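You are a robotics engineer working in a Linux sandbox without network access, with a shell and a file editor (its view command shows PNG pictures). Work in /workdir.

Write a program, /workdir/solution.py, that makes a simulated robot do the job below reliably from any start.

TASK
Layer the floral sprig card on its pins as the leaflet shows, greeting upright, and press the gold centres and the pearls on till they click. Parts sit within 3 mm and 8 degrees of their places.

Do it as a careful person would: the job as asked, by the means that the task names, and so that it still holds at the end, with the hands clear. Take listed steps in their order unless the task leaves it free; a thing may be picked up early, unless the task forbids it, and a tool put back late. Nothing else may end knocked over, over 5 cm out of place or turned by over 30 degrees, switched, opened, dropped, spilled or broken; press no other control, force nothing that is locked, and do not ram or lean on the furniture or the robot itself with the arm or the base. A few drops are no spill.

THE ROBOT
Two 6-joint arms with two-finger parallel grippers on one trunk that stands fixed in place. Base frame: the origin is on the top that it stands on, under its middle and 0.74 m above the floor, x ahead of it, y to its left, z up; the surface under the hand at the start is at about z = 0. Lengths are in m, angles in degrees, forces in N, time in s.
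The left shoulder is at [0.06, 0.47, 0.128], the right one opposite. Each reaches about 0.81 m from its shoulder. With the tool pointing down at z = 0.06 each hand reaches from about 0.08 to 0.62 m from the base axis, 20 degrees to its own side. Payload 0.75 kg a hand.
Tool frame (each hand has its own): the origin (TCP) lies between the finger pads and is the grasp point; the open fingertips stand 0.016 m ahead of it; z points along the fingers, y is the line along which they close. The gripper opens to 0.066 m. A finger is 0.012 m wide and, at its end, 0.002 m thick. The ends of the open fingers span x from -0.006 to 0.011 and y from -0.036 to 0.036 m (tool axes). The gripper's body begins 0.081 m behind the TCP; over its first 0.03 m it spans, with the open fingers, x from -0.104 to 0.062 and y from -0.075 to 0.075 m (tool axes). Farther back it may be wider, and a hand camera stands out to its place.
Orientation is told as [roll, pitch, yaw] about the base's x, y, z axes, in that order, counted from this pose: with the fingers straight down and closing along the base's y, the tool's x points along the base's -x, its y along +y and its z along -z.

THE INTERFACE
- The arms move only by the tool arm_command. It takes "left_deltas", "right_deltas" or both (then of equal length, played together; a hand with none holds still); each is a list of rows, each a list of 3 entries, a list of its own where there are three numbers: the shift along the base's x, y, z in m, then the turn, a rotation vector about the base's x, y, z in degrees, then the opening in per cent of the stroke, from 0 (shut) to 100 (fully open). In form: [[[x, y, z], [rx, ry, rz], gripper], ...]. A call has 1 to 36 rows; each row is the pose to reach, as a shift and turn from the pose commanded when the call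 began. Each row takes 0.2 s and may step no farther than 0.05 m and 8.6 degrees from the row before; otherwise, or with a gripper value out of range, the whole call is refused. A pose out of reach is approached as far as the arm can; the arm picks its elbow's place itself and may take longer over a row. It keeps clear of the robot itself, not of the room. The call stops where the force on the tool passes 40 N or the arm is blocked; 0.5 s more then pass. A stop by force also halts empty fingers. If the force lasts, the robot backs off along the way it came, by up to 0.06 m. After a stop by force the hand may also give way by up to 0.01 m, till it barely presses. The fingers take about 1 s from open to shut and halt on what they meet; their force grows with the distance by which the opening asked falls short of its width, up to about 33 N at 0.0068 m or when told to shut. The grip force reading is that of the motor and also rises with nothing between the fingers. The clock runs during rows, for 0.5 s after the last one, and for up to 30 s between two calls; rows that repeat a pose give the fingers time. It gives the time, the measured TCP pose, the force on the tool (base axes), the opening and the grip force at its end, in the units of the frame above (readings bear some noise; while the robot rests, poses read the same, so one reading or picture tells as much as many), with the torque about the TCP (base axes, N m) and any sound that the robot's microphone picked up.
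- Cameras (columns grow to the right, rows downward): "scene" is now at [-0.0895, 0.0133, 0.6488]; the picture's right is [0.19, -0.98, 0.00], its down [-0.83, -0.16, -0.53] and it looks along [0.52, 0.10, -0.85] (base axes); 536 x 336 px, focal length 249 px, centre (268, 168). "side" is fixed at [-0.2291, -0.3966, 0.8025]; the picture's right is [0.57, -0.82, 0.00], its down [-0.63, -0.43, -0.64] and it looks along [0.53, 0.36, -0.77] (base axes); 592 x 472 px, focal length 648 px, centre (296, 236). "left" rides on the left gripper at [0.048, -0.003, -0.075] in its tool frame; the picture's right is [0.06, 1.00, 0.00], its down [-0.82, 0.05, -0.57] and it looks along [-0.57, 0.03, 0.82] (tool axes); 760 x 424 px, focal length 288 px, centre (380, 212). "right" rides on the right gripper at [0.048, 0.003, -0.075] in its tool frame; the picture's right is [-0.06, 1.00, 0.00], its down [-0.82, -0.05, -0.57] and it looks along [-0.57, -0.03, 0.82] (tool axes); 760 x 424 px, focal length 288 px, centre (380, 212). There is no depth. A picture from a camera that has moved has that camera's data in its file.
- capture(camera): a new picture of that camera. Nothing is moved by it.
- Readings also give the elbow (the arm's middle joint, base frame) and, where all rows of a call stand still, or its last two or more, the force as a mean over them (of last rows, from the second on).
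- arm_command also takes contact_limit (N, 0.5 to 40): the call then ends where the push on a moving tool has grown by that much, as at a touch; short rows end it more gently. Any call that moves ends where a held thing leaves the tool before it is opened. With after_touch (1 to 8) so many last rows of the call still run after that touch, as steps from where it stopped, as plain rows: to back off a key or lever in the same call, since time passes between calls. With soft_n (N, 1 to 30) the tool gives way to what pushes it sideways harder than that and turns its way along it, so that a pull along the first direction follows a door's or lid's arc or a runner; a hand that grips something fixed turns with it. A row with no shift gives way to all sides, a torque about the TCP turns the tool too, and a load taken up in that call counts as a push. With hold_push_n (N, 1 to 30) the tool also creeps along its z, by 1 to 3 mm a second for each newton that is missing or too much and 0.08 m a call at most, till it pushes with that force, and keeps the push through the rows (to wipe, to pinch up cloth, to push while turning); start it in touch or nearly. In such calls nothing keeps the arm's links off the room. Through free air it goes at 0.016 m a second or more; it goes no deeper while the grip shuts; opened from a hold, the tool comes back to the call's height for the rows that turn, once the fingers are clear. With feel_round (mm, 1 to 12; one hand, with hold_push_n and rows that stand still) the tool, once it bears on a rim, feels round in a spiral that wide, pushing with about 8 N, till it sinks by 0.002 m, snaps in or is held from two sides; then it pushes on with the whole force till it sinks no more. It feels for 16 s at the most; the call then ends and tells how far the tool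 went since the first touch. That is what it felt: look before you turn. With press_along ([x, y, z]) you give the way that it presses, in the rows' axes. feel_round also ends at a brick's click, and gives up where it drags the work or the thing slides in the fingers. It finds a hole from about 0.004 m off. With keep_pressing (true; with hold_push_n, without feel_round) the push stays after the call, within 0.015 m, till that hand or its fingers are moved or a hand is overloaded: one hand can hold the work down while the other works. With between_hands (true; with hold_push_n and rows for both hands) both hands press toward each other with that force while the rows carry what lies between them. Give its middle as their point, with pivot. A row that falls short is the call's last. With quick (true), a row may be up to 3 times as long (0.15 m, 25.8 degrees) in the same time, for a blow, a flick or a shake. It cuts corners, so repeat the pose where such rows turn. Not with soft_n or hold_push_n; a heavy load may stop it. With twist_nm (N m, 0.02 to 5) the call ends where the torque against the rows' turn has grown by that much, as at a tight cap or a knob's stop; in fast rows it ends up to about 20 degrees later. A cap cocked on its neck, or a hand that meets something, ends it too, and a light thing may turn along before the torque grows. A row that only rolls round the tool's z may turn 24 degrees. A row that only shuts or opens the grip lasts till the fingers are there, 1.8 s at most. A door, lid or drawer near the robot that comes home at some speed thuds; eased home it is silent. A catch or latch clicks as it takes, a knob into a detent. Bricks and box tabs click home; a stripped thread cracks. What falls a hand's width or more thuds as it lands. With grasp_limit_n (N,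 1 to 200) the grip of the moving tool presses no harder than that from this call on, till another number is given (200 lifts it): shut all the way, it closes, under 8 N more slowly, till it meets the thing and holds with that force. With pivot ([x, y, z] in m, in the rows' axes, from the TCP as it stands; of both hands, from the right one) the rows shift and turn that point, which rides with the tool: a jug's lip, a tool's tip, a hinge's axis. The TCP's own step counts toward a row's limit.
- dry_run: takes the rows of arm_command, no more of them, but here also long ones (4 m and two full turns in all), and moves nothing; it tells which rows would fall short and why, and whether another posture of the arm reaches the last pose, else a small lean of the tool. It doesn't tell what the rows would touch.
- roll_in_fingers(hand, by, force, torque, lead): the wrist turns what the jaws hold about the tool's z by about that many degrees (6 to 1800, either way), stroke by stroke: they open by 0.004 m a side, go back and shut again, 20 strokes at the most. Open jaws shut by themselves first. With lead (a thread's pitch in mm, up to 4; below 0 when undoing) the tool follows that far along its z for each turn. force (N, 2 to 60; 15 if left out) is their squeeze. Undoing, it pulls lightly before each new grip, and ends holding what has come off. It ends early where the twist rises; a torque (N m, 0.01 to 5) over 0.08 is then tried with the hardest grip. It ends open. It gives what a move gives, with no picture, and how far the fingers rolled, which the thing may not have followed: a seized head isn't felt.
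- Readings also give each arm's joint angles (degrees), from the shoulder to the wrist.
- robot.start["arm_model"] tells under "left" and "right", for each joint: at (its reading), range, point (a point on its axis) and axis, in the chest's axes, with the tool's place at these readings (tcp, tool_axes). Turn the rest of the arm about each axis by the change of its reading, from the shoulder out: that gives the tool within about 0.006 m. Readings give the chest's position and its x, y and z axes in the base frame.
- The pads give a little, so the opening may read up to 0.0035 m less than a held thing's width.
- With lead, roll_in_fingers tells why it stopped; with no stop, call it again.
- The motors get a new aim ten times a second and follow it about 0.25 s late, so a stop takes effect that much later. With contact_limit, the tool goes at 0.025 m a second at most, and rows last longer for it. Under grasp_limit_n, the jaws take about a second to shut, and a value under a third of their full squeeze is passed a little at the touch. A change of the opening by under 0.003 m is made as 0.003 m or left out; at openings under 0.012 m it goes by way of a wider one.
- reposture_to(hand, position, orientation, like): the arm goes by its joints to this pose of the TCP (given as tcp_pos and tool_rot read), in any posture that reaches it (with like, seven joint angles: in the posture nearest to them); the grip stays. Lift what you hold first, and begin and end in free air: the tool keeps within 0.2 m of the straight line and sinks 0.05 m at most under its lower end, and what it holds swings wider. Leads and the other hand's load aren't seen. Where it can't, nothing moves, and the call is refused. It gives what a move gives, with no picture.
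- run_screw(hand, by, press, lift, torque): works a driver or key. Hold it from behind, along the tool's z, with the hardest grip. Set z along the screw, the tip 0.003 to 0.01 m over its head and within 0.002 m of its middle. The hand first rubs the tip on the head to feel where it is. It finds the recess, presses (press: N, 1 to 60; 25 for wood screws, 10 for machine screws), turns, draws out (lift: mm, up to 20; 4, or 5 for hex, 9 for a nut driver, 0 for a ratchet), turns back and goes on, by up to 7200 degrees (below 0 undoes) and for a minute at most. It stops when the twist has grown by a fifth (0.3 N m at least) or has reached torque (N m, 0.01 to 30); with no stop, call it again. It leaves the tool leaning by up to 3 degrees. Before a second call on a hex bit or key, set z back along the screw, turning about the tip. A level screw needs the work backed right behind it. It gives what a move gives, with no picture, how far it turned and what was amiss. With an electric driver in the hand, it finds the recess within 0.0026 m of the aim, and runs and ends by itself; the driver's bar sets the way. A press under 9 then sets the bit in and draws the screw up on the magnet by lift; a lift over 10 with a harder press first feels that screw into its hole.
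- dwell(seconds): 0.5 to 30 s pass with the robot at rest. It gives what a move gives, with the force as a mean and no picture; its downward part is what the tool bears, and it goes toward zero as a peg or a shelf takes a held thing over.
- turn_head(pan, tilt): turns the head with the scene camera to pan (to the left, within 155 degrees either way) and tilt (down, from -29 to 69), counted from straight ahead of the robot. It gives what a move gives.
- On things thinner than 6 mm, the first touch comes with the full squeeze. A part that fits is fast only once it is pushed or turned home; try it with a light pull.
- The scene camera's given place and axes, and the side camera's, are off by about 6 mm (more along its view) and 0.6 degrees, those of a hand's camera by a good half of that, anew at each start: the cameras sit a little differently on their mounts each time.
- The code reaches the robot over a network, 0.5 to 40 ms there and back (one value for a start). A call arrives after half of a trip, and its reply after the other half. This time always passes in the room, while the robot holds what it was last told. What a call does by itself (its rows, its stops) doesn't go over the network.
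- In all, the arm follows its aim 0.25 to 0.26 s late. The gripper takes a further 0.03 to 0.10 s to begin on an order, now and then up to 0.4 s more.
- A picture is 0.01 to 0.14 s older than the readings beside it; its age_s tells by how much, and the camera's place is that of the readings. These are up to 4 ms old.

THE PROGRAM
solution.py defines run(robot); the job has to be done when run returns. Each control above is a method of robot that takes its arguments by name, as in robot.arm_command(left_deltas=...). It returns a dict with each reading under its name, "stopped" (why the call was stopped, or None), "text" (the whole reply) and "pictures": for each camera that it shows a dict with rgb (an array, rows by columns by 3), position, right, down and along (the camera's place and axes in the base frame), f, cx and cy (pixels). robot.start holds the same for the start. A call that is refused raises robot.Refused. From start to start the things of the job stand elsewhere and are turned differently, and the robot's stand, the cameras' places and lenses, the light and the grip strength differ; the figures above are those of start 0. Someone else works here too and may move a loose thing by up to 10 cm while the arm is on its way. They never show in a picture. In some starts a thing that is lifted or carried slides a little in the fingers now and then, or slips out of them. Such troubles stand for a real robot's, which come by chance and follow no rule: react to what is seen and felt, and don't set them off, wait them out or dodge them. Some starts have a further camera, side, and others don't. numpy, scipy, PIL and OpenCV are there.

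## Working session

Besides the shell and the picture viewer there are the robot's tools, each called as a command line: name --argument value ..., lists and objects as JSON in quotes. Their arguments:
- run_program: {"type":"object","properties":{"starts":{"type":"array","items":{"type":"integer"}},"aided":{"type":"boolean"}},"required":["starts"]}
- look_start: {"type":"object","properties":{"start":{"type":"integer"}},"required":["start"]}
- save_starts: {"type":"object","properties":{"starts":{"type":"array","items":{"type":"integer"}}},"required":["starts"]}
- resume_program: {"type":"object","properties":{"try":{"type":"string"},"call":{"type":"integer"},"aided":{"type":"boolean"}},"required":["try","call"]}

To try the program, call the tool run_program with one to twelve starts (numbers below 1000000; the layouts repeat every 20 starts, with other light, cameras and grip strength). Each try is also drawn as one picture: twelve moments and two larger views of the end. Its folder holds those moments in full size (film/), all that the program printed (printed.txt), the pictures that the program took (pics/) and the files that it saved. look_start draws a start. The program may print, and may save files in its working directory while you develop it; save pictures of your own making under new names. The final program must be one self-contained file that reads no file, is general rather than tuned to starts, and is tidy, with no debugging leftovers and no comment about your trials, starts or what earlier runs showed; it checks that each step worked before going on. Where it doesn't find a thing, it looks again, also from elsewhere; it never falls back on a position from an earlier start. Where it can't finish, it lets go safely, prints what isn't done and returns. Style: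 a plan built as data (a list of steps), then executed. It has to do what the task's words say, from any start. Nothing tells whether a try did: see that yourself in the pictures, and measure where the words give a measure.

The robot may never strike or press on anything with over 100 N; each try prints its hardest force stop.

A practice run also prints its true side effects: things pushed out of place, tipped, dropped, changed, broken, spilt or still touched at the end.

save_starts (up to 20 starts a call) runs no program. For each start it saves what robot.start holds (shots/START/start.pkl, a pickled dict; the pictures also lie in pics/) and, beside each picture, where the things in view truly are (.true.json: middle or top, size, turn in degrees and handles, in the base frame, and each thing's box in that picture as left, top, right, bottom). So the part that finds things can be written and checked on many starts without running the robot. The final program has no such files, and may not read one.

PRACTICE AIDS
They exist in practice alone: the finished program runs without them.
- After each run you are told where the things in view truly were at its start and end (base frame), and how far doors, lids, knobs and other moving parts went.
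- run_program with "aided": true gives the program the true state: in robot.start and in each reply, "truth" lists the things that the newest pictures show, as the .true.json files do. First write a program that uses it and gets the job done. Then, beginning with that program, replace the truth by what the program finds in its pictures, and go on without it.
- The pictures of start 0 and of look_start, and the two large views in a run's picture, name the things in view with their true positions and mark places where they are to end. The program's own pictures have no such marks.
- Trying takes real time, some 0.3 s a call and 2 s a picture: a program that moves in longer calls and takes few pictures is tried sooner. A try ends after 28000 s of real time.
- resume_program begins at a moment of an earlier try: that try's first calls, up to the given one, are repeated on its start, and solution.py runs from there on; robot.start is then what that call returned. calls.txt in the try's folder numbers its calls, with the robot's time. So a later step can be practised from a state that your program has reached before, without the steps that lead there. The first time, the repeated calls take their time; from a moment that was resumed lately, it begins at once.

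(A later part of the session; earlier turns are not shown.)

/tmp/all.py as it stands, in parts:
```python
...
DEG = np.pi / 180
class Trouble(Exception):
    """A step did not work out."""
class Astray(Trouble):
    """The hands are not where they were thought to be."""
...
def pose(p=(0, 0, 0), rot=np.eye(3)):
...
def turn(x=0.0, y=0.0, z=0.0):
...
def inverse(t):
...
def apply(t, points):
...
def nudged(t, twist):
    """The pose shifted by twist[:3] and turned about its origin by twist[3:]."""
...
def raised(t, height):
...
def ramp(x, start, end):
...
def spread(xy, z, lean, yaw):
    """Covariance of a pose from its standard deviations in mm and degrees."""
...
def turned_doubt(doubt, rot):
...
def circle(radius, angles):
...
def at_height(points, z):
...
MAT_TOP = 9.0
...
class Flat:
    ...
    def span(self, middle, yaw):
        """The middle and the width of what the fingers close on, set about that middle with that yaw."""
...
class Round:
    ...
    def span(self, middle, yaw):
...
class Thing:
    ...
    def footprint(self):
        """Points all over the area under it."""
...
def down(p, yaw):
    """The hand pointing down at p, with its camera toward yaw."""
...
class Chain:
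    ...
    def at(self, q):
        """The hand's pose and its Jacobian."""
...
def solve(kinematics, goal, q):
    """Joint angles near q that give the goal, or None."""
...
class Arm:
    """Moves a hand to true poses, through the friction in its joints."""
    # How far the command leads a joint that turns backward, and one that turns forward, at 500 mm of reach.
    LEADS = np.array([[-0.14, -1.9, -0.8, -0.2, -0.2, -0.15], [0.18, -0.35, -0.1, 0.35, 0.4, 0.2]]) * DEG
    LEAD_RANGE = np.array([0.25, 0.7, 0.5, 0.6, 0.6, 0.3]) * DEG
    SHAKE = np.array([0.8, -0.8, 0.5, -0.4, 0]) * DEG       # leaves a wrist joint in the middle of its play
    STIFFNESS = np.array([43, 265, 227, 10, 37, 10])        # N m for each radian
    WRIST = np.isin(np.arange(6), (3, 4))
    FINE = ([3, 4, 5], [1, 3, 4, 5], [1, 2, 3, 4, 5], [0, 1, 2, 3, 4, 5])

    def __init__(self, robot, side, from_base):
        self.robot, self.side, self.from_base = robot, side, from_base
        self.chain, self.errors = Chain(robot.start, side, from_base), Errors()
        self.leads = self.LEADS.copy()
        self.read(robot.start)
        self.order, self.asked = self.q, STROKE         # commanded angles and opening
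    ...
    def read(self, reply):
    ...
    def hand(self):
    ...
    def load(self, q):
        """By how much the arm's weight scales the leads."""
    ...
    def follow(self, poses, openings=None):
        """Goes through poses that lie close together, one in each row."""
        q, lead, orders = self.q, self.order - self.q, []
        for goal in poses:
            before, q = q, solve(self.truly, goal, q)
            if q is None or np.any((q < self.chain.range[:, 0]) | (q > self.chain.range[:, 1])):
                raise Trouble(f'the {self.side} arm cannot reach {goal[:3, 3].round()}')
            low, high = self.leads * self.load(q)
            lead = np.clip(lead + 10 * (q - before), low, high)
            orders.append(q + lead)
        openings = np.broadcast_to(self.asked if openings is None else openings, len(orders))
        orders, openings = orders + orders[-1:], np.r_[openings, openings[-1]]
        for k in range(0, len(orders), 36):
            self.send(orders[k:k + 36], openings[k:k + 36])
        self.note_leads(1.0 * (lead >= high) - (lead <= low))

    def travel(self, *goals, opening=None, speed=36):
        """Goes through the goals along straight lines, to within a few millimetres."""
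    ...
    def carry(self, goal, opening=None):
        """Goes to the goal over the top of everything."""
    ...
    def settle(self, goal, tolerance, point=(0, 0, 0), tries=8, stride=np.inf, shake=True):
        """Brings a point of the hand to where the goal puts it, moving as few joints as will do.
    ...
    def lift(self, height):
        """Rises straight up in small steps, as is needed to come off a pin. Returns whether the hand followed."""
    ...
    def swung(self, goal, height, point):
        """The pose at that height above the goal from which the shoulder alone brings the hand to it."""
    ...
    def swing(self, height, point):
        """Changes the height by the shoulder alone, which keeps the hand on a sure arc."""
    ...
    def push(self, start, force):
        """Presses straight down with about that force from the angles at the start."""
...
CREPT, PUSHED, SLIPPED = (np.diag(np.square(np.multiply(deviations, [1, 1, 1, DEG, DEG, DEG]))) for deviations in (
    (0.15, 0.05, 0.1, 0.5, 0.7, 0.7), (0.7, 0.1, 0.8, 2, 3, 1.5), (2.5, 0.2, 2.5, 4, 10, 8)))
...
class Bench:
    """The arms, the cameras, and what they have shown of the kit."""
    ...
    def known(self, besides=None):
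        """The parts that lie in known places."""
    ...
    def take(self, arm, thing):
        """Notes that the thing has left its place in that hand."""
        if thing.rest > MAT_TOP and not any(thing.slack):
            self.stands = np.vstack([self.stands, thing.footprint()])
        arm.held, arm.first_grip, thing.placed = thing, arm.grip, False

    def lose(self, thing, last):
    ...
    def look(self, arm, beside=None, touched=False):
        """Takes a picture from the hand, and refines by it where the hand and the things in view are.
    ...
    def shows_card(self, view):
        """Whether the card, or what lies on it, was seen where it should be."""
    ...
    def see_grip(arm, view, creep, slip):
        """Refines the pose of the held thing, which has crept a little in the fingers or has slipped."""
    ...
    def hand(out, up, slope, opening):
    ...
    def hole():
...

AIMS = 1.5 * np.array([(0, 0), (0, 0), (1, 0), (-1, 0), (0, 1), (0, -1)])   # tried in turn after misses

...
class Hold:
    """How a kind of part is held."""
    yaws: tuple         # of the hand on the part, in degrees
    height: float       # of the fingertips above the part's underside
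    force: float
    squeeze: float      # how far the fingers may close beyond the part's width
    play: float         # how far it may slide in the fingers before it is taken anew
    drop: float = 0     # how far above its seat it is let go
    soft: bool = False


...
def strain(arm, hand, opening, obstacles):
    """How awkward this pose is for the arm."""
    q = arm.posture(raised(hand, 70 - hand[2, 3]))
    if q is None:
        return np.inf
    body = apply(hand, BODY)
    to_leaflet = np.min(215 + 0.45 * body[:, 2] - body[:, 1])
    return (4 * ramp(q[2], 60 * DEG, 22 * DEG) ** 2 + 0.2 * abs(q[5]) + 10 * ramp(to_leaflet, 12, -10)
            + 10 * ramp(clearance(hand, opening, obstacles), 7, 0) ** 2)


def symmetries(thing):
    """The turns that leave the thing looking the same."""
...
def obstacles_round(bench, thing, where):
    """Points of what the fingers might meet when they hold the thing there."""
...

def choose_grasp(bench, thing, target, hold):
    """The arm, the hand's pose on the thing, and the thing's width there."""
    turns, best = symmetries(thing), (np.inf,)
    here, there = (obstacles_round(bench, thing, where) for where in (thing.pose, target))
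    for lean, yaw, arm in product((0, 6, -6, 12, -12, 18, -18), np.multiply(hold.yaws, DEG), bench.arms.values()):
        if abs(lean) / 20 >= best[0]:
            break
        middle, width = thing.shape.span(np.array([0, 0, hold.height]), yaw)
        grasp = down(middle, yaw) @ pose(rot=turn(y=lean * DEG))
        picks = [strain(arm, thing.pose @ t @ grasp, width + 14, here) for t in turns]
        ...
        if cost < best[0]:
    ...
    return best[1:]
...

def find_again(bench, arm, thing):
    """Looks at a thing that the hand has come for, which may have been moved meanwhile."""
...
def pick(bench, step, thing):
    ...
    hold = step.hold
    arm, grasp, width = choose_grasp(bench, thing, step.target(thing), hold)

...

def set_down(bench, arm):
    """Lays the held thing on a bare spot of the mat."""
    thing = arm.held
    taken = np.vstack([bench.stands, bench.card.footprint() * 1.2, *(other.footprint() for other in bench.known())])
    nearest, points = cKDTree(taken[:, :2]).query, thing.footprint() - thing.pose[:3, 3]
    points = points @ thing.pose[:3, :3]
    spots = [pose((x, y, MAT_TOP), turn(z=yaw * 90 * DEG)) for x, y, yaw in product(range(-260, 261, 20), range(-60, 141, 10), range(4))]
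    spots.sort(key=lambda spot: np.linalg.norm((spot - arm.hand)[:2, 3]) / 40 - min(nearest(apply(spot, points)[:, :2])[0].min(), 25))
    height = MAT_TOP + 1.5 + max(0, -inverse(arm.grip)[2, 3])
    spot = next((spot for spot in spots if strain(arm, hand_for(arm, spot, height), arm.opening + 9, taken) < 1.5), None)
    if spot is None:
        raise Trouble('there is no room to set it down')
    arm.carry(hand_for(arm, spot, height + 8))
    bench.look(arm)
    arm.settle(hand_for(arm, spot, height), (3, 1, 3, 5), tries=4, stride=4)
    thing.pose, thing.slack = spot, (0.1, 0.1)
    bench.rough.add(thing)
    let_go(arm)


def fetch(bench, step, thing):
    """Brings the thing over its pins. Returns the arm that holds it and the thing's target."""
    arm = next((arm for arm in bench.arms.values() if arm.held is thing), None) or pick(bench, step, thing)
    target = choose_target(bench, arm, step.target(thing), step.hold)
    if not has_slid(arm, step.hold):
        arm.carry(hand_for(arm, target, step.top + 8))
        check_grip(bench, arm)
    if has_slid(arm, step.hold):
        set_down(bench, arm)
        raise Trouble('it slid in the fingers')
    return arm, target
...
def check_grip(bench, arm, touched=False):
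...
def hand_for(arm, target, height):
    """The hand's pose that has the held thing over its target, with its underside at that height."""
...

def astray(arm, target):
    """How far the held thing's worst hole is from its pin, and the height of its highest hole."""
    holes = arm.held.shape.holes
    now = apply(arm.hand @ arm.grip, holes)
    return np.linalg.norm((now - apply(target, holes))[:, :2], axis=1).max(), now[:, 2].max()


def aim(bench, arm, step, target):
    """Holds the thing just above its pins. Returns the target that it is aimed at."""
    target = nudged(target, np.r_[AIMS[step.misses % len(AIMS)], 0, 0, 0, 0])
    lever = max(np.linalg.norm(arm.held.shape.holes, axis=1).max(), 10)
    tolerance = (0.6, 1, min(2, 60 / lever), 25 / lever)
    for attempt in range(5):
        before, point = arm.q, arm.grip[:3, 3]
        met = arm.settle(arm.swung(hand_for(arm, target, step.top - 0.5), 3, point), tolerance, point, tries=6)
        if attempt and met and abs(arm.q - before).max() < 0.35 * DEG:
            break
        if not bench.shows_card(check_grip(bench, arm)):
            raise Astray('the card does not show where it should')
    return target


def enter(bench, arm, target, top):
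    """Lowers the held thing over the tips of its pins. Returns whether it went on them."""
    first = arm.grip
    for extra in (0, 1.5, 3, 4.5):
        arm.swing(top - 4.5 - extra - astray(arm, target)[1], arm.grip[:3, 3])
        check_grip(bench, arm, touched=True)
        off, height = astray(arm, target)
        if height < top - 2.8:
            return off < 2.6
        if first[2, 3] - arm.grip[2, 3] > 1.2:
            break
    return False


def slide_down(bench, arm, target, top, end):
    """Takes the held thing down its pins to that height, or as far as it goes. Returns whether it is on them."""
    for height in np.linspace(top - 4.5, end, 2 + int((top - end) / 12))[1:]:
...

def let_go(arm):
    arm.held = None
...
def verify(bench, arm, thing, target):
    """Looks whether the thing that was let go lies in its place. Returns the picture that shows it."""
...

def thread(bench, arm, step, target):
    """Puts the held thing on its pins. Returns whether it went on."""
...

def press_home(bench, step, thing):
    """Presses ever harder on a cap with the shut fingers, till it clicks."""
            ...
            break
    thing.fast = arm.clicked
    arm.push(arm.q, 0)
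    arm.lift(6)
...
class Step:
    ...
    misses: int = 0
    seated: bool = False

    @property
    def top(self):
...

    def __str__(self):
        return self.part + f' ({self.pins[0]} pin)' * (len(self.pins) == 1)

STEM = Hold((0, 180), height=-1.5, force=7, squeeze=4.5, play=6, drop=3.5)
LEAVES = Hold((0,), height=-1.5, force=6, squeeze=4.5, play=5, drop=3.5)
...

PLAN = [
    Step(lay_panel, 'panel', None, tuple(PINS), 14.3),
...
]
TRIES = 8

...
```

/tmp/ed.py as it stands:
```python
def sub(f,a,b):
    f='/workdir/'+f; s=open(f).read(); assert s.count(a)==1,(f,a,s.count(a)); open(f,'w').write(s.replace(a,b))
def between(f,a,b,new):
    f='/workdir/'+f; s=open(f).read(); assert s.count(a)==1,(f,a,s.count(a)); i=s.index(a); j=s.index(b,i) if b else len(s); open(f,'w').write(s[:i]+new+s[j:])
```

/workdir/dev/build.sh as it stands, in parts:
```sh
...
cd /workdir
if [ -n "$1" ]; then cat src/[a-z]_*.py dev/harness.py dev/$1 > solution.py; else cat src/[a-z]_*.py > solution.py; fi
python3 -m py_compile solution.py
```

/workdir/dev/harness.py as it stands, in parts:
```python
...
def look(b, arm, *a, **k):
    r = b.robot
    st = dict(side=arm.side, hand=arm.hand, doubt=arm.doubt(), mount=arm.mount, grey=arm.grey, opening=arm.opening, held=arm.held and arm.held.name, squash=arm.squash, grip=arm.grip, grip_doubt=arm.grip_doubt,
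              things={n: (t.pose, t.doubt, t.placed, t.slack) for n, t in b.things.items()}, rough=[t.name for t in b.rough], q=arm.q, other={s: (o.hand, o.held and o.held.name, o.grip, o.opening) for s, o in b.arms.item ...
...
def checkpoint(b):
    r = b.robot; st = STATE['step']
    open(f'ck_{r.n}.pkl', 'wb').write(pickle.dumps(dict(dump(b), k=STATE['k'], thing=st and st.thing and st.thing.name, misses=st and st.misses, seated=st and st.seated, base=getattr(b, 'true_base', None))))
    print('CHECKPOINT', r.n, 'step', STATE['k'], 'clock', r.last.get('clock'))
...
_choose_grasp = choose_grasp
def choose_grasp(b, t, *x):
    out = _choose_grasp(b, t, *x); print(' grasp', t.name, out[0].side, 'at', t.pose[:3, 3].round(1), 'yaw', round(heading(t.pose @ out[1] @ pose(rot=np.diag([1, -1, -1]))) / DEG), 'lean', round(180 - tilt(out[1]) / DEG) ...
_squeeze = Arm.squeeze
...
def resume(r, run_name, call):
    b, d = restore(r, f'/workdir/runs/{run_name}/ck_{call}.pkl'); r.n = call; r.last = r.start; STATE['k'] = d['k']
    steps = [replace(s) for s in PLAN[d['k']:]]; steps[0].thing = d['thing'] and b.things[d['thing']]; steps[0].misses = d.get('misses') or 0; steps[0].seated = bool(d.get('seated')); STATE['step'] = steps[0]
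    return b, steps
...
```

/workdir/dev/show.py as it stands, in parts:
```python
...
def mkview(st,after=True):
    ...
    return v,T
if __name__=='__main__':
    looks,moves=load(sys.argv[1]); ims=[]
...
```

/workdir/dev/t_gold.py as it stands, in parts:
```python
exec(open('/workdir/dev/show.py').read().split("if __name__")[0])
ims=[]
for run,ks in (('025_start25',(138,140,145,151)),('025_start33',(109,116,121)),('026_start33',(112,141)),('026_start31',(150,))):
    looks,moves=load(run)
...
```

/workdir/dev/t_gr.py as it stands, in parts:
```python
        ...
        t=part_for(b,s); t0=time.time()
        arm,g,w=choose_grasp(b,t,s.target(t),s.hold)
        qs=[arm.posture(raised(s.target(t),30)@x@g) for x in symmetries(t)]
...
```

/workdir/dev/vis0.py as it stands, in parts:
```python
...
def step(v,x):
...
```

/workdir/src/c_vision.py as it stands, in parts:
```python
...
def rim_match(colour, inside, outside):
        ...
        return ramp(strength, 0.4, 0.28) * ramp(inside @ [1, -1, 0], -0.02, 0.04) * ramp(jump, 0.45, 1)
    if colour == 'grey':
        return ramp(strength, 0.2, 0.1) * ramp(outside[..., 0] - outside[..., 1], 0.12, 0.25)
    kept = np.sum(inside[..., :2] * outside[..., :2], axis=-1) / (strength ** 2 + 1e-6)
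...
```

```bash
cd /workdir; sed -n '228,290p' runs/026_start27/printed.txt | cut -c1-200
```

```text
  look 89 call 338 r at [46. 10. 55.] innov [ 0.16  0.05 -0.13] hits 828 / 922
PLACED leaves 2 [0.3 0.1 0.1] 0.3 truth [([-44.0, 5.0, 20.0], 108.0, 0, [0.019, 0.022]), ([2.0, 21.0, 20.0], 263.0, 0, [0.019, 0.022]), ([46.0, 8.0, 20.0], 245.0, 0, [0.019, 0.022])]
leaves (yellow pin): done
CHECKPOINT 338 step 5 clock 436.3
 grasp large pink right at [216.3  47.   21. ] yaw -18 lean 12 width 43.5
  look 90 call 340 r at [215.  49.  60.] innov [-0.09  0.35  0.37] hits 793 / 996
   examine large pink True 120 125 moved [-0.  0. -0.] to [216.2  47.   21. ] [0. 0. 0.]
  look 91 call 342 r at [217.  48.  32.] innov [ 0.43 -0.28  0.01] hits 631 / 848
  settle False xy [0.5 1.1 0.4 1.1 1. ] z [-7.3 -0.7  1.5 -1.4  0.4] rot [ 0.3  0.3 -0.7] F [ 2. -3.  3.]
   call 348 ['stopped in row 3 (right hand): the held thing left the tool; the commanded pose is now the measured one']
  squeezed (12, 38.495289073197924) opening 37.9 pinch 1.1
  settle True xy [0.  0.8] z [8. 1.] rot [-0.3 -0.5 -0.2] F [-3.  3. -4.]
  look 92 call 352 r at [215.  50.  56.] innov [ 0.07 -0.21 -0.11] hits 549 / 658 grip [-1.12  1.32  3.89] is [212.7   49.6   52.19] [2.8 4.4 2. ] 112 121
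  look 93 call 355 r at [-40.   8.  45.] innov [ 0.56  0.02 -0.07] hits 484 / 551 grip [-1.24  1.34  4.08] is [-42.17   6.96  41.09] [0.3 0.3 0.5] 105 121
  settle False xy [2.2 1.4 0.9 0.3 0.3 0.5 0.7] z [-3.1  3.8  3.7  1.6  1.2  1.5  0.7] rot [ 0.4 -0.4 -0.6] F [-9.  3. -4.]
  look 94 call 362 r at [-41.   6.  41.] innov [-0.   -0.07  0.22] hits 462 / 515 grip [-1.31  1.34  4.19] is [-42.76   5.16  37.43] [-0.3  1.   0.7] 109 123
  settle True xy [0.7 0.4] z [ 0.6 -0.1] rot [ 0.4 -0.9 -0.7] F [-8.  3. -1.]
  look 95 call 365 r at [-41.   6.  36.] innov [-0.01  0.11 -0.05] hits 436 / 496 grip [-1.69  1.36  4.55] is [-43.15   5.24  32.06] [-0.1  1.7  0.9] 110 123
  settle True xy [0.3 0.8 1.7 1.1] z [-7.4 -4.5  0.4  0.4] rot [ 0.5 -1.2 -0.9] F [-8.  4.  4.]
  look 96 call 369 r at [-39.   6.  29.] innov [ 0.12 -0.08 -0.08] hits 386 / 501 grip [-0.48  1.73 -2.52] is [-39.92   4.36  31.13] [1.2 8.  0.8] 70 130
large pink (pink pin): it missed its pins
  TROUBLE truth [([-41.0, 5.0, 31.0], 2.0, 16, [0.02, 0.042])]
CHECKPOINT 369 step 5 clock 477.4
  look 97 call 370 r at [-39.   6.  29.] innov [-0.   -0.   -0.01] hits 390 / 501 grip [-0.29  1.87 -2.85] is [-39.74   4.16  31.43] [1.1 7.8 1.1] 71 130
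  settle True xy [0.  0.6 0.4 0.4 1.2 0.8 0.4 1.1] z [15.5 15.3 15.  13.2 12.3  8.9  3.4 -1.3] rot [-0.4 -1.1 -0.2] F [-22.   9.  -0.]
CHECKPOINT 377 step 5 clock 484.4
  look 98 call 379 r at [220. -64.  22.] innov [ 0.51 -0.31  0.31] hits 143 / 251 grip [-1.83  1.98 -4.46] is [218.76 -61.59  26.21] [  4.9   9.1 -90.1] 52 131
  settle False xy [1.3 2.4 3.6 3.5 4. ] z [-12.5 -11.2 -10.1  -9.6  -8.3] rot [-1.7  1.2 -1. ] F [-2. -1.  8.]
  settle True xy [0.  1.7 1.5] z [6.  3.  1.2] rot [-0.1 -0.2  0.1] F [-4.  3. -6.]
large pink (pink pin): it slid in the fingers
  TROUBLE truth [([219.0, -61.0, 25.0], -87.0, 30, [0.008, 0.042])]
CHECKPOINT 388 step 5 clock 503.4
  settle True xy [0.  0.6] z [6.  2.1] rot [-0.2 -0.3 -0. ] F [-4.  2. -5.]
CHECKPOINT 390 step 5 clock 505.5
 grasp large pink right at [220. -60.   9.] yaw -36 lean 12 width 43.5
   examine large pink False 0 0 moved [0. 0. 0.] to [220. -60.   9.] [  0.   0. -90.]
  look 99 call 392 r at [221. -58.  46.] innov [ 0.23 -0.55  0.22] hits 724 / 1023
   examine large pink False 0 0 moved [0. 0. 0.] to [220. -60.   9.] [  0.   0. -90.]
large pink (pink pin): it is not where it was
  TROUBLE truth [([210.0, -77.0, 14.0], 227.0, 11, [0.004, 0.024])]
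CHECKPOINT 392 step 5 clock 512.6
  settle True xy [0.  0.3 0.9] z [6.  2.6 0.2] rot [-0.3 -0.5 -0.2] F [-5.  2. -5.]
CHECKPOINT 395 step 5 clock 516.0
  look 100 call 397 r at [221. -43. 131.] innov [-0.38 -0.07  0.1 ] hits 402 / 439
   examine large pink True 122 125 moved [  0.2  -2.4 -11. ] to [211.2 -74.4  10. ] [10.1 -5.4 11.3]
 grasp large pink right at [211.2 -74.4  10. ] yaw -5 lean 12 width 43.5
   examine large pink True 120 125 moved [-0.  -0.2 -0. ] to [211.2 -74.7  10. ] [10.1 -5.4 11.3]
  look 101 call 399 r at [211. -71.  50.] innov [-0.08  0.2   0.09] hits 880 / 1218
   examine large pink True 120 125 moved [-0. -0. -0.] to [211.2 -74.7  10. ] [10.1 -5.4 11.3]
   examine large pink False 0 0 moved [0. 0. 0.] to [211.2 -74.7  10. ] [10.1 -5.4 11.3]
  look 102 call 401 r at [212. -74.  19.] innov [ 0.27 -0.07  0.24] hits 621 / 943
large pink (pink pin): it is not where it was
  TROUBLE truth [([211.0, -86.0, 16.0], 216.0, 45, [-0.008, 0.041])]
CHECKPOINT 401 step 5 clock 532.0
  settle True xy [0.  1.2 0.1 0.9 1.  1.  1.4 0.4 1.3] z [26.4 23.3 19.5 15.1 12.7  9.5  5.   2.8  0.2] rot [ 0.4 -0.5 -0. ] F [ 9. -2. -1.]
CHECKPOINT 410 step 5 clock 541.2
 grasp large pink right at [211.2 -74.7  10. ] yaw -5 lean 12 width 43.5
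   examine large pink False 0 0 moved [0. 0. 0.] to [211.2 -74.7  10. ] [10.1 -5.4 11.3]
  look 103 call 412 r at [211. -72.  49.] innov [-0.02  0.08  0.23] hits 773 / 1095
   examine large pink False 0 0 moved [0. 0. 0.] to [211.2 -74.7  10. ] [10.1 -5.4 11.3]
large pink (pink pin): it is not where it was
  TROUBLE truth [([211.0, -87.0, 16.0], 215.0, 45, [-0.007, 0.04])]
CHECKPOINT 412 step 5 clock 544.8
```

View /workdir/runs/026_start27/film.png

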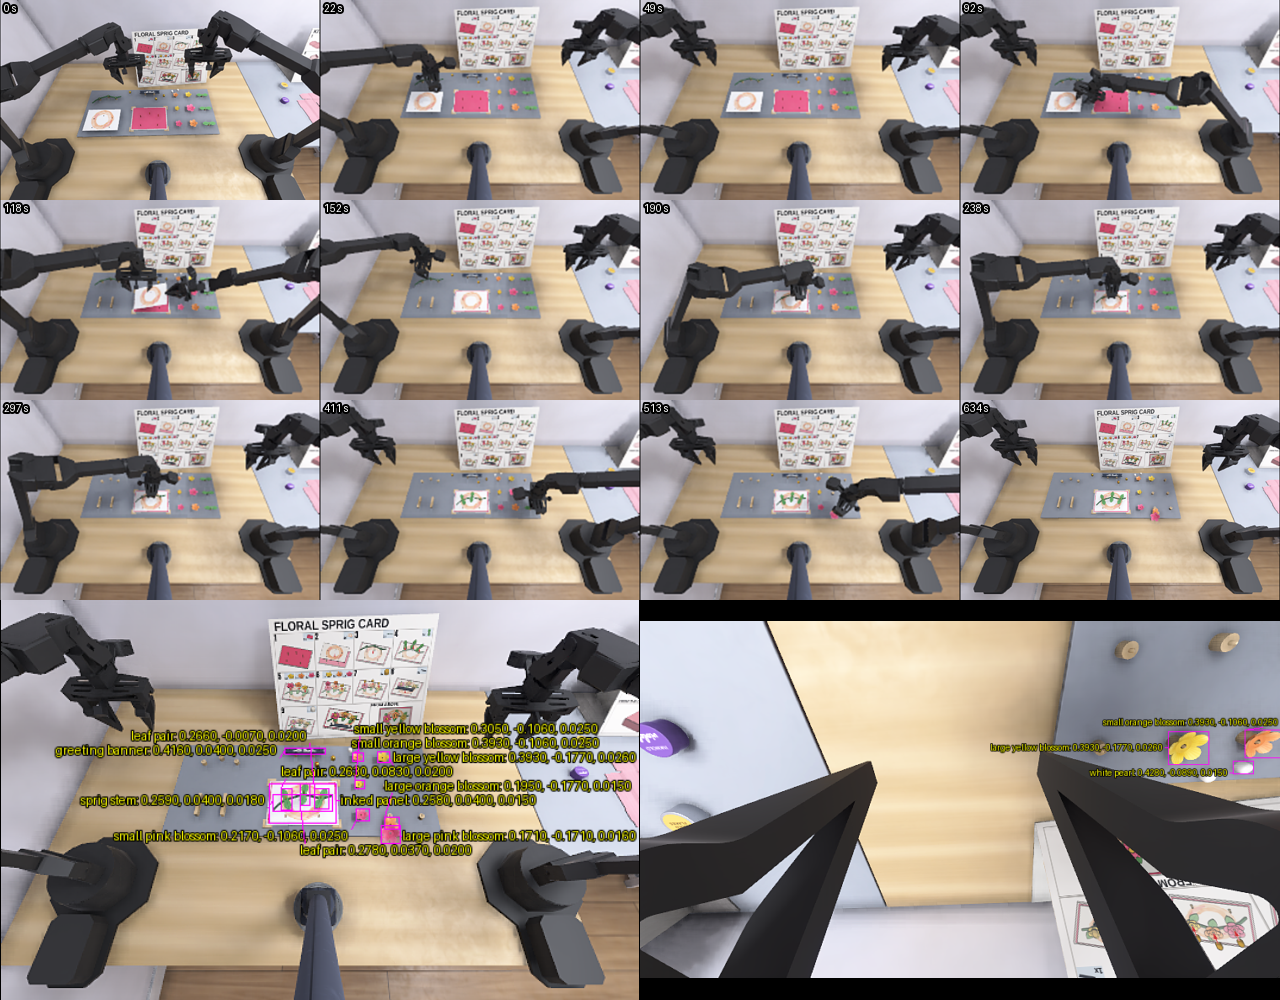

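```bash
cd /workdir; rm -rf /tmp/src_v3; cp -r src /tmp/src_v3; cat > /tmp/e1.py <<'E'
exec(open('/tmp/ed.py').read())
sub('src/c_vision.py',"""    if colour == 'grey':
        return ramp(strength, 0.2""","""    if colour == 'gold':        # it mirrors what lies beside it, but for the blue
        lacks_blue = ramp(inside[..., 1], -0.15, -0.4) * ramp((outside - inside)[..., 1], 0.08, 0.25)
        return lacks_blue * ramp(inside[..., 0], 0, 0.12) * ramp(outside[..., 1], -0.8, -0.6)
    if colour == 'grey':
        return ramp(strength, 0.2""")
E
python3 /tmp/e1.py; cat > dev/t_gold2.py <<'E'
exec(open('/workdir/dev/show.py').read().split("if __name__")[0])
class A:
    def carried(s): return replace(s.held,pose=s.hand@s.grip,doubt=turned_doubt(s.grip_doubt,s.hand[:3,:3]))
    note_grip=Arm.note_grip
for run,seqs in (('025_start25',((138,139,140),(143,144,145,146),(149,150,151,152))),('025_start33',((107,108,109),(112,113,114,115,116),(119,120,121))),('026_start33',((108,109,110,111,112,113),(118,119,120,121,122),(137,138,139,140,141))),('026_start31',((112,113,114,115),(146,147,148,149,150)))):
    looks,moves=load(run)
    for seq in seqs:
        a=A(); a.grip=looks[seq[0]]['grip']; a.grip_doubt=looks[seq[0]]['grip_doubt']
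        for i,k in enumerate(seq):
            v,T=mkview(looks[k]); a.held=T[looks[k]['held']]; a.hand=looks[k]['after']
            Bench.see_grip(a,v,*(turned_doubt(d,a.hand[:3,:3]) for d in (PUSHED if i>2 else CREPT,SLIPPED)))
            m=v.matches[a.held]; print(run,k,a.hand[:3,3].round(),a.grip[:3,3],(a.grip[:3,2]/DEG)[:2].round(1),m.hits,m.shown)
        print()
E
python3 dev/t_gold2.py
```

```text
025_start25 138 [-111.  170.   42.] [-0.43  0.04  5.51] [ 1.2 -0.3] 35 35
025_start25 139 [-43.   6.  51.] [-0.22 -0.01  5.48] [0.4 0.6] 35 35
025_start25 140 [-42.   5.  43.] [-0.18  0.03  5.46] [-0.3  0.7] 36 36

025_start25 143 [-50. 104.  43.] [0.72 0.12 4.29] [-6.5 -0.2] 37 37
025_start25 144 [ 4. 21. 51.] [0.83 0.11 4.17] [-7.7 -0.5] 33 39
025_start25 145 [ 2. 22. 42.] [0.94 0.13 4.1 ] [-8.4 -0.7] 37 39
025_start25 146 [ 3. 21. 42.] [1.16 0.16 3.94] [-9.2 -1.2] 38 39

025_start25 149 [  1. 104.  45.] [0.72 0.13 5.23] [-11.8  -0.3] 39 39
025_start25 150 [47.  8. 51.] [0.72 0.13 5.26] [-11.6  -0.4] 26 39
025_start25 151 [46.  8. 44.] [0.75 0.13 5.27] [-11.5  -0.3] 20 39
025_start25 152 [46.  8. 45.] [0.65 0.13 5.35] [-11.3   0.1] 22 40

025_start33 107 [ 77. 159.  42.] [ 0.21 -0.02  4.77] [-1.9 -0.4] 38 39
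025_start33 108 [-43.   6.  46.] [ 0.27 -0.    4.75] [-2.2 -0.3] 38 39
025_start33 109 [-43.   5.  42.] [ 0.27 -0.01  4.76] [-2.2 -0.4] 38 39

025_start33 112 [ -1. 103.  45.] [-1.03  0.08  6.51] [ 2.6 -0.6] 36 40
025_start33 113 [ 2. 21. 50.] [-1.4   0.1   7.02] [ 5.4 -4.5] 32 46
025_start33 114 [ 2. 21. 45.] [-1.34  0.09  6.99] [ 3.9 -3.3] 32 43
025_start33 115 [ 2. 20. 47.] [-1.21  0.12  6.93] [ 2.4 -2.7] 34 43
025_start33 116 [ 2. 20. 45.] [-1.12  0.1   6.77] [ 1.9 -1.6] 34 40

025_start33 119 [-102.  101.   41.] [ 0.77 -0.07  4.64] [-14.2   0.4] 40 42
025_start33 120 [45.  6. 48.] [ 0.68 -0.07  4.57] [-14.7   0.5] 22 43
025_start33 121 [46.  8. 41.] [ 0.65 -0.05  4.55] [-14.7   0.8] 23 43

026_start33 108 [ 77. 159.  42.] [ 0.74 -0.02  6.74] [-2.5 -0.1] 39 40
026_start33 109 [-44.   5.  49.] [ 0.81 -0.01  6.73] [-2.9  0.1] 37 40
026_start33 110 [-44.   5.  45.] [ 0.76 -0.02  6.71] [-3.2  0.5] 37 39
026_start33 111 [-43.   5.  40.] [ 0.7  -0.04  6.74] [-2.3  0.4] 38 39
026_start33 112 [-43.   5.  38.] [ 0.48 -0.05  6.76] [-0.9  0.4] 37 39
026_start33 113 [-43.   5.  37.] [ 0.55 -0.07  6.65] [-0.9  0.7] 38 39

026_start33 118 [-37. 113.  41.] [-0.71  0.    5.1 ] [-2.5  0. ] 38 38
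026_start33 119 [-43.   5.  50.] [-0.64  0.03  5.05] [-3.  -0.3] 37 38
026_start33 120 [-42.   5.  43.] [-0.58  0.04  5.01] [-3.5 -0.6] 34 39
026_start33 121 [-43.   4.  43.] [-0.44  0.04  4.82] [-4.8 -1. ] 34 39
026_start33 122 [-44.   4.  38.] [-0.48  0.07  4.82] [-3.5 -0.2] 37 38

026_start33 137 [-38. 109.  41.] [-0.52 -0.06  4.78] [-1.3  0.4] 38 39
026_start33 138 [-43.   5.  48.] [-0.47 -0.07  4.75] [-1.8 -0.1] 36 38
026_start33 139 [-44.   4.  44.] [-0.46 -0.06  4.74] [-1.8  0.1] 37 38
026_start33 140 [-45.   4.  39.] [-0.4  -0.04  4.64] [-2.1 -0.2] 38 39
026_start33 141 [-44.   4.  35.] [-0.65 -0.03  4.69] [-0.2 -0.3] 36 37

026_start31 112 [-135.  173.   40.] [ 0.83 -0.05  5.31] [0.3 0.2] 40 43
026_start31 113 [-42.   6.  49.] [ 1.   -0.06  5.29] [-0.4  0.2] 37 42
026_start31 114 [-42.   6.  44.] [ 1.   -0.05  5.27] [-0.9  0.4] 38 43
026_start31 115 [-42.   5.  37.] [ 1.27 -0.01  4.95] [-3.   1.1] 38 42

026_start31 146 [-46. 111.  39.] [-1.15  0.04  4.71] [-1.6  0.1] 38 39
026_start31 147 [-43.   5.  49.] [-1.06  0.04  4.64] [-2.4 -0.1] 35 39
026_start31 148 [-44.   6.  43.] [-0.94  0.03  4.57] [-3.1 -0.1] 35 39
026_start31 149 [-43.   6.  43.] [-0.71  0.04  4.34] [-4.1 -0.2] 35 39
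026_start31 150 [-44.   5.  36.] [-0.71  0.06  4.29] [-3.5 -0.1] 36 39
```

```bash
cd /workdir; cat > /tmp/e2.py <<'E'
exec(open('/tmp/ed.py').read())
g='src/g_parts.py'
sub(g,"AIMS = 1.5 * np.array([(0, 0), (0, 0), (1, 0), (-1, 0), (0, 1), (0, -1)])","AIMS = 0.7 * np.array([(0, 0), (0, 0), (0, 1), (0, -1), (1, 0), (-1, 0)])")
sub(g,"""    drop: float = 0     # how far above its seat it is let go
""","""    depth: float = 6.5  # how far below the pins' tips it is let go
""")
sub(g,"""    return (4 * ramp(q[2], 60 * DEG, 22 * DEG) ** 2 +""","""    return (25 * ramp(q[2], 58 * DEG, 22 * DEG) ** 2 +""")
between(g,"def choose_grasp(","def find_again(",'''def choose_grasp(bench, step, thing):
    """The arm, the hand's pose on the thing, and the thing's width there."""
    turns, release, best = symmetries(thing), step.release(thing), (np.inf,)
    here, there = (obstacles_round(bench, thing, where) for where in (thing.pose, release))
    for lean, yaw, arm in product((0, 6, -6, 12, -12, 18, -18), np.multiply(step.hold.yaws, DEG), bench.arms.values()):
        if abs(lean) / 20 >= best[0]:
            break
        middle, width = thing.shape.span(np.array([0, 0, step.hold.height]), yaw)
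        grasp = down(middle, yaw) @ pose(rot=turn(y=lean * DEG))
        picks = [strain(arm, thing.pose @ t @ grasp, width + 14, here) for t in turns]
        places = [strain(arm, release @ t @ grasp, width + 8, there) for t in turns]
        cost = min(picks) + min(places) + abs(lean) / 20
        if cost < best[0]:
            best = cost, arm, turns[np.argmin(picks)] @ grasp, width
    if len(best) == 1:
        raise Trouble('it is out of reach')
    return best[1:]


def choose_target(bench, step, arm):
    """The held thing's target, turned by its symmetry to suit the hand."""
    release = step.release(arm.held)
    there = obstacles_round(bench, arm.held, release)
    return step.target(arm.held) @ min(
        symmetries(arm.held), key=lambda t: strain(arm, release @ t @ inverse(arm.grip), arm.opening + 9, there))


''')
sub(g,"choose_grasp(bench, thing, step.target(thing), hold)","choose_grasp(bench, step, thing)")
sub(g,"choose_target(bench, arm, step.target(thing), step.hold)","choose_target(bench, step, arm)")
between(g,"def set_down(","def fetch(",'''def set_down(bench, arm):
    """Lays the held thing on a bare spot of the mat."""
    thing, height = arm.held, MAT_TOP + 1.5 + max(0, -inverse(arm.grip)[2, 3])
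    taken = np.vstack([bench.stands, bench.card.footprint() * 1.1, *(other.footprint() for other in bench.known())])
    tree, fingers = cKDTree(taken[:, :2]), [(x, y * (arm.opening / 2 + 8), 0) for x in (-6, 6) for y in (-1, 1)]
    points = np.vstack([apply(inverse(thing.pose), thing.footprint()), apply(inverse(arm.grip), fingers)])

    def drawback(spot):
        room = tree.query(apply(spot, points)[:, :2], distance_upper_bound=20)[0].min()
        return np.linalg.norm((spot - arm.hand)[:2, 3]) / 150 + 4 * ramp(room, 20, 5) if room > 5 else np.inf

    spots = [pose((x, y, MAT_TOP), turn(z=yaw * 45 * DEG)) for x, y, yaw in product(range(-260, 261, 10), range(-55, 146, 10), range(8))]
    costs, best = np.array([drawback(spot) for spot in spots]), (np.inf, None)
    for k in np.argsort(costs):
        if costs[k] >= best[0]:
            break
        cost = costs[k] + strain(arm, hand_for(arm, spots[k], height), arm.opening + 9, taken)
        best = (cost, spots[k]) if cost < best[0] else best
    spot = best[1]
    if spot is None:
        raise Trouble('there is no room to set it down')
    arm.carry(hand_for(arm, spot, height + 8))
    bench.look(arm)
    arm.settle(hand_for(arm, spot, height), (3, 1, 3, 5), tries=4, stride=4)
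    thing.pose, thing.slack = spot, (0.1, 0.1)
    bench.rough.add(thing)
    let_go(arm)


''')
between(g,"def astray(","def let_go(",'''def astray(arm, target):
    """How far the held thing's worst hole is from its pin, and the height of its highest hole."""
    holes = arm.held.shape.holes
    now = apply(arm.hand @ arm.grip, holes)
    return np.linalg.norm((now - apply(target, holes))[:, :2], axis=1).max(), now[:, 2].max()


def aim(bench, arm, step, target):
    """Holds the thing just above its pins. Returns the target that it is aimed at."""
    target = nudged(target, np.r_[AIMS[step.misses % len(AIMS)], 0, 0, 0, 0])
    lever = max(np.linalg.norm(arm.held.shape.holes, axis=1).max(), 6)
    for attempt in range(6):
        before, point, entry = arm.q, arm.grip[:3, 3], hand_for(arm, target, step.top - 1)
        above = np.clip(apply(arm.hand, point)[2] - step.top + 1, 3.5, 5.5)
        tolerance = (0.35 if attempt else 0.8, 1.3, min(2, 60 / lever), 14 / lever)
        met = arm.settle(arm.swung(entry, above, point), tolerance, point, tries=6)
        if attempt and met and abs(arm.q - before).max() < 0.35 * DEG:
            break
        if not bench.shows_card(check_grip(bench, arm)):
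            raise Astray('the card does not show where it should')
    return target


def enter(bench, arm, step, target):
    """Lowers the held thing on its pins. Returns whether it went on them."""
    holes = arm.held.shape.holes
    first = apply(arm.grip, holes)[:, 2]
    depth = max(4.5, step.hold.depth - max(0, step.hold.height - inverse(arm.grip)[2, 3]))
    for goal in (4.5, *np.arange(depth, depth + 5, 1.5)):
        arm.swing(step.top - goal - astray(arm, target)[1], arm.grip[:3, 3])
        check_grip(bench, arm, touched=True)
        off, height = astray(arm, target)
        if height < step.top - depth + 1.3 or np.max(first - apply(arm.grip, holes)[:, 2]) > 1.5:
            break
    return height < step.top - 3 and off < 3


''')
between(g,"def thread(","def press_home(",'''def thread(bench, step, thing):
    """Takes a part and leaves it on its pins. Returns the arm that did so and the part's target."""
    arm, target = fetch(bench, step, thing)
    aimed, arm.clicked = aim(bench, arm, step, target), False
    try:
        if not enter(bench, arm, step, aimed):
            step.misses += 1
            raise Trouble('it missed its pins')
    except Trouble:
        if not arm.clicked:     # a cap that snaps on is reported as having left the fingers
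            raise
    thing.pose, thing.doubt, thing.slack = target, spread(0.5, 1.5, 3, 3), (1.5, 3)
    thing.placed, thing.fast = True, arm.clicked
    let_go(arm)
    return arm, target


def lay(bench, step, thing):
    arm, target = thread(bench, step, thing)
    verify(bench, arm, thing, target)


''')
between(g,"    thing.fast = arm.clicked\n    arm.push(arm.q, 0)",None,'''    thing.fast, felt = arm.clicked, arm.hand[2, 3] > top[2, 3] - 2.5
    arm.push(arm.q, 0)
    arm.lift(6)
    arm.travel(raised(arm.hand, 20), opening=60)
    if not (thing.fast or felt):
        bench.lose(thing, top[:3, 3])
        raise Trouble('it is not on its pin')
    if not thing.fast:
        raise Trouble('it did not click')


def press_on(bench, step, thing):
    """Sets a cap on its pin and presses it home."""
    if not thing.placed:
        thread(bench, step, thing)
    if not thing.fast:
        press_home(bench, step, thing)
''')
h='src/h_plan.py'
sub(h,"    seated: bool = False\n","")
sub(h,"""    def __str__(self):""","""    def release(self, thing):
        \"\"\"The thing's pose when it is let go.\"\"\"
        return raised(self.target(thing), self.top - self.hold.depth - self.seat)

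    def __str__(self):""")
between(h,"STEM = Hold","PLAN = [","""STEM = Hold((0, 180), height=-1.5, force=7, squeeze=4.5, play=6)
LEAVES = Hold((0,), height=-1.5, force=6, squeeze=4.5, play=5)
LARGE = Hold((-18, 18), height=3.5, force=12, squeeze=5, play=4, soft=True)
SMALL = Hold((-18, 18), height=4, force=12, squeeze=3.5, play=3.5, depth=6, soft=True)
BANNER = Hold((0, 180), height=-0.5, force=8, squeeze=4.5, play=4)
CAP = Hold((0,), height=5.5, force=20, squeeze=6.5, play=3, depth=4.5)

""")
sub(h,"TRIES = 8","TRIES = 12")
e='src/e_bench.py'
sub(e,"""            self.stands = np.vstack([self.stands, thing.footprint()])
""","""            post = apply(thing.pose, at_height(circle(7, np.arange(12) * np.pi / 6), 0))
            self.stands = np.vstack([self.stands, post if len(thing.shape.holes) == 1 else thing.footprint()])
""")
d='src/d_arm.py'
sub(d,"""            before, q = q, solve(self.truly, goal, q)
""","""            before, q = q, solve(self.truly, goal, np.maximum(q, self.BENT))
""")
sub(d,"""    WRIST = np.isin""","""    BENT = np.where(np.arange(6) == 2, 25 * DEG, -np.inf)   # keeps the elbow on its side of the stretched arm
    WRIST = np.isin""")
sub('dev/harness.py',"misses=st and st.misses, seated=st and st.seated, ","misses=st and st.misses, ")
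sub('dev/harness.py',"; steps[0].seated = bool(d.get('seated'))","")
sub('dev/harness.py',"def choose_grasp(b, t, *x):\n    out = _choose_grasp(b, t, *x)","def choose_grasp(b, s, t):\n    out = _choose_grasp(b, s, t)")
sub('dev/t_gr.py',"choose_grasp(b,t,s.target(t),s.hold)","choose_grasp(b,s,t)")
E
python3 /tmp/e2.py; dev/build.sh all.py; python3 dev/lint.py; python3 dev/t_gr.py
```

```text
undefined self in top
unused globals {'tilt'}
unused attrs set()
unknown attrs set()
lines 1750 long []
025_start22 [ 504.48 -204.6    80.  ]
 grasp stem left at [-229.7  137.1   21. ] yaw 180 lean 0 width 14.2
      stem elbow 79 0.0
 grasp leaves 3 right at [294.1 131.6  21. ] yaw 0 lean 18 width 13.8
      leaves (pink pin) elbow 55 0.3
 grasp leaves 2 right at [294.1  44.6  21. ] yaw 0 lean 12 width 13.8
      leaves (orange pin) elbow 57 0.3
 grasp leaves 1 right at [294.1 -42.4  21. ] yaw 0 lean 0 width 13.8
      leaves (yellow pin) elbow 71 0.1
 grasp large pink right at [216.1  43.1  21. ] yaw -26 lean 18 width 43.5
      large pink (pink pin) elbow 64 1.8
 grasp large orange right at [216.1 -43.9  21. ] yaw -6 lean 6 width 37.8
      large orange (orange pin) elbow 58 0.5
 grasp large yellow right at [216.2 135.   21. ] yaw -54 lean 0 width 33.2
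      large yellow (yellow pin) elbow 71 0.2
 grasp small pink right at [145.2 -41.1  21. ] yaw -54 lean 12 width 31.4
      small pink (pink pin) elbow 53 1.4
 grasp small orange right at [145.2 135.   21. ] yaw -18 lean 6 width 27.2
      small orange (orange pin) elbow 58 1.4
 grasp small yellow right at [145.2  47.1  21. ] yaw -18 lean 0 width 23.9
      small yellow (yellow pin) elbow 70 1.1
 grasp centre 2 left at [-176.1  170.2    9. ] yaw -163 lean 0 width 12.5
      centre (pink pin) elbow 93 3.0
 grasp centre 3 left at [-141.7  170.1    9. ] yaw -163 lean 0 width 12.5
      centre (orange pin) elbow 79 2.4
 grasp centre 1 left at [  0.2 101.7   9. ] yaw -146 lean 12 width 12.5
      centre (yellow pin) elbow 80 1.7
 grasp banner left at [  0.1 157.1  23. ] yaw 179 lean 6 width 18.1
      banner elbow 93 0.3
 grasp pearl 2 right at [226.6 178.    9. ] yaw -23 lean 12 width 11.8
      pearl (left pin) elbow 61 2.0
 grasp pearl 1 left at [-65.4 177.4   9. ] yaw 137 lean 0 width 11.8
      pearl (right pin) elbow 76 0.9
025_start25 [ 464.34 -257.89   80.1 ]
 grasp stem left at [-231.1  137.9   21. ] yaw -180 lean 6 width 14.2
      stem elbow 61 0.2
 grasp leaves 3 right at [293.9 131.5  21. ] yaw 0 lean 12 width 13.8
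      leaves (pink pin) elbow 59 0.3
 grasp leaves 2 right at [293.9  44.5  21. ] yaw 0 lean 0 width 13.8
      leaves (orange pin) elbow 61 0.1
 grasp leaves 1 right at [293.9 -44.   21. ] yaw 0 lean 0 width 13.8
      leaves (yellow pin) elbow 78 0.1
 grasp large pink right at [215.9  44.5  21. ] yaw -62 lean 12 width 43.5
      large pink (pink pin) elbow 62 1.0
 grasp large orange right at [215.9 -42.5  21. ] yaw -20 lean 0 width 37.8
      large orange (orange pin) elbow 60 0.2
 grasp large yellow right at [216.2 134.8  21. ] yaw -54 lean 0 width 33.2
      large yellow (yellow pin) elbow 78 0.2
 grasp small pink right at [144.8 -41.   21. ] yaw -54 lean 6 width 31.4
      small pink (pink pin) elbow 53 1.5
 grasp small orange right at [145.2 134.9  21. ] yaw -54 lean 0 width 27.2
      small orange (orange pin) elbow 60 1.4
 grasp small yellow right at [145.   46.8  21. ] yaw -54 lean 0 width 23.9
      small yellow (yellow pin) elbow 77 1.6
 grasp centre 3 left at [-112.1  167.8    9. ] yaw -143 lean 6 width 12.5
      centre (pink pin) elbow 77 2.8
 grasp centre 1 right at [ -0.4 102.5   9. ] yaw -43 lean 12 width 12.5
      centre (orange pin) elbow 75 2.6
 grasp centre 2 left at [-50.2 102.4   9. ] yaw -143 lean 18 width 12.5
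      centre (yellow pin) elbow 65 3.0
 grasp banner right at [ -0.1 157.   23. ] yaw 179 lean 18 width 18.1
      banner elbow 92 0.4
 grasp pearl 2 right at [ 98.2 163.2   9. ] yaw -43 lean 6 width 11.8
      pearl (left pin) elbow 63 1.0
 grasp pearl 1 right at [ 45.4 138.5   9. ] yaw -43 lean 12 width 11.8
      pearl (right pin) elbow 95 2.0
025_start31 [ 464.12 -151.9    80.1 ]
 grasp stem left at [-230.  137.   21.] yaw 180 lean 0 width 14.2
      stem elbow 70 0.0
 grasp leaves 3 right at [294.7 133.2  21. ] yaw 0 lean 0 width 13.8
      leaves (pink pin) elbow 65 0.1
 grasp leaves 2 right at [293.2  46.2  21. ] yaw 0 lean 0 width 13.8
      leaves (orange pin) elbow 78 0.1
 grasp leaves 1 right at [293.2 -42.3  21. ] yaw 0 lean 0 width 13.8
      leaves (yellow pin) elbow 92 0.1
 grasp large pink right at [215.2  44.7  21. ] yaw -20 lean 0 width 43.5
      large pink (pink pin) elbow 64 0.2
 grasp large orange right at [215.2 -42.3  21. ] yaw -20 lean 0 width 37.8
      large orange (orange pin) elbow 78 0.2
 grasp large yellow right at [216.3 135.2  21. ] yaw -54 lean 0 width 33.2
      large yellow (yellow pin) elbow 92 0.2
 grasp small pink right at [145.1 -41.   21. ] yaw -54 lean 0 width 31.4
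      small pink (pink pin) elbow 64 1.3
 grasp small orange right at [145.1 135.2  21. ] yaw -54 lean 0 width 27.2
      small orange (orange pin) elbow 77 1.2
 grasp small yellow right at [145.2  47.3  21. ] yaw -17 lean 0 width 23.9
      small yellow (yellow pin) elbow 92 1.3
 grasp centre 2 left at [-132.5  174.1    9. ] yaw 177 lean 0 width 12.5
      centre (pink pin) elbow 86 2.4
 grasp centre 3 right at [105.3 167.4   9. ] yaw -23 lean 0 width 12.5
      centre (orange pin) elbow 77 2.3
 grasp centre 1 left at [  0.3 101.3   9. ] yaw -146 lean 12 width 12.5
      centre (yellow pin) elbow 71 1.2
 grasp banner right at [ -0.8 157.2  23. ] yaw -1 lean 6 width 18.1
      banner elbow 89 0.2
 grasp pearl 1 left at [-64.  163.1   9. ] yaw -163 lean 0 width 11.8
      pearl (left pin) elbow 90 0.3
 grasp pearl 2 right at [ 70.8 148.5   9. ] yaw -43 lean 0 width 11.8
      pearl (right pin) elbow 95 0.3
```

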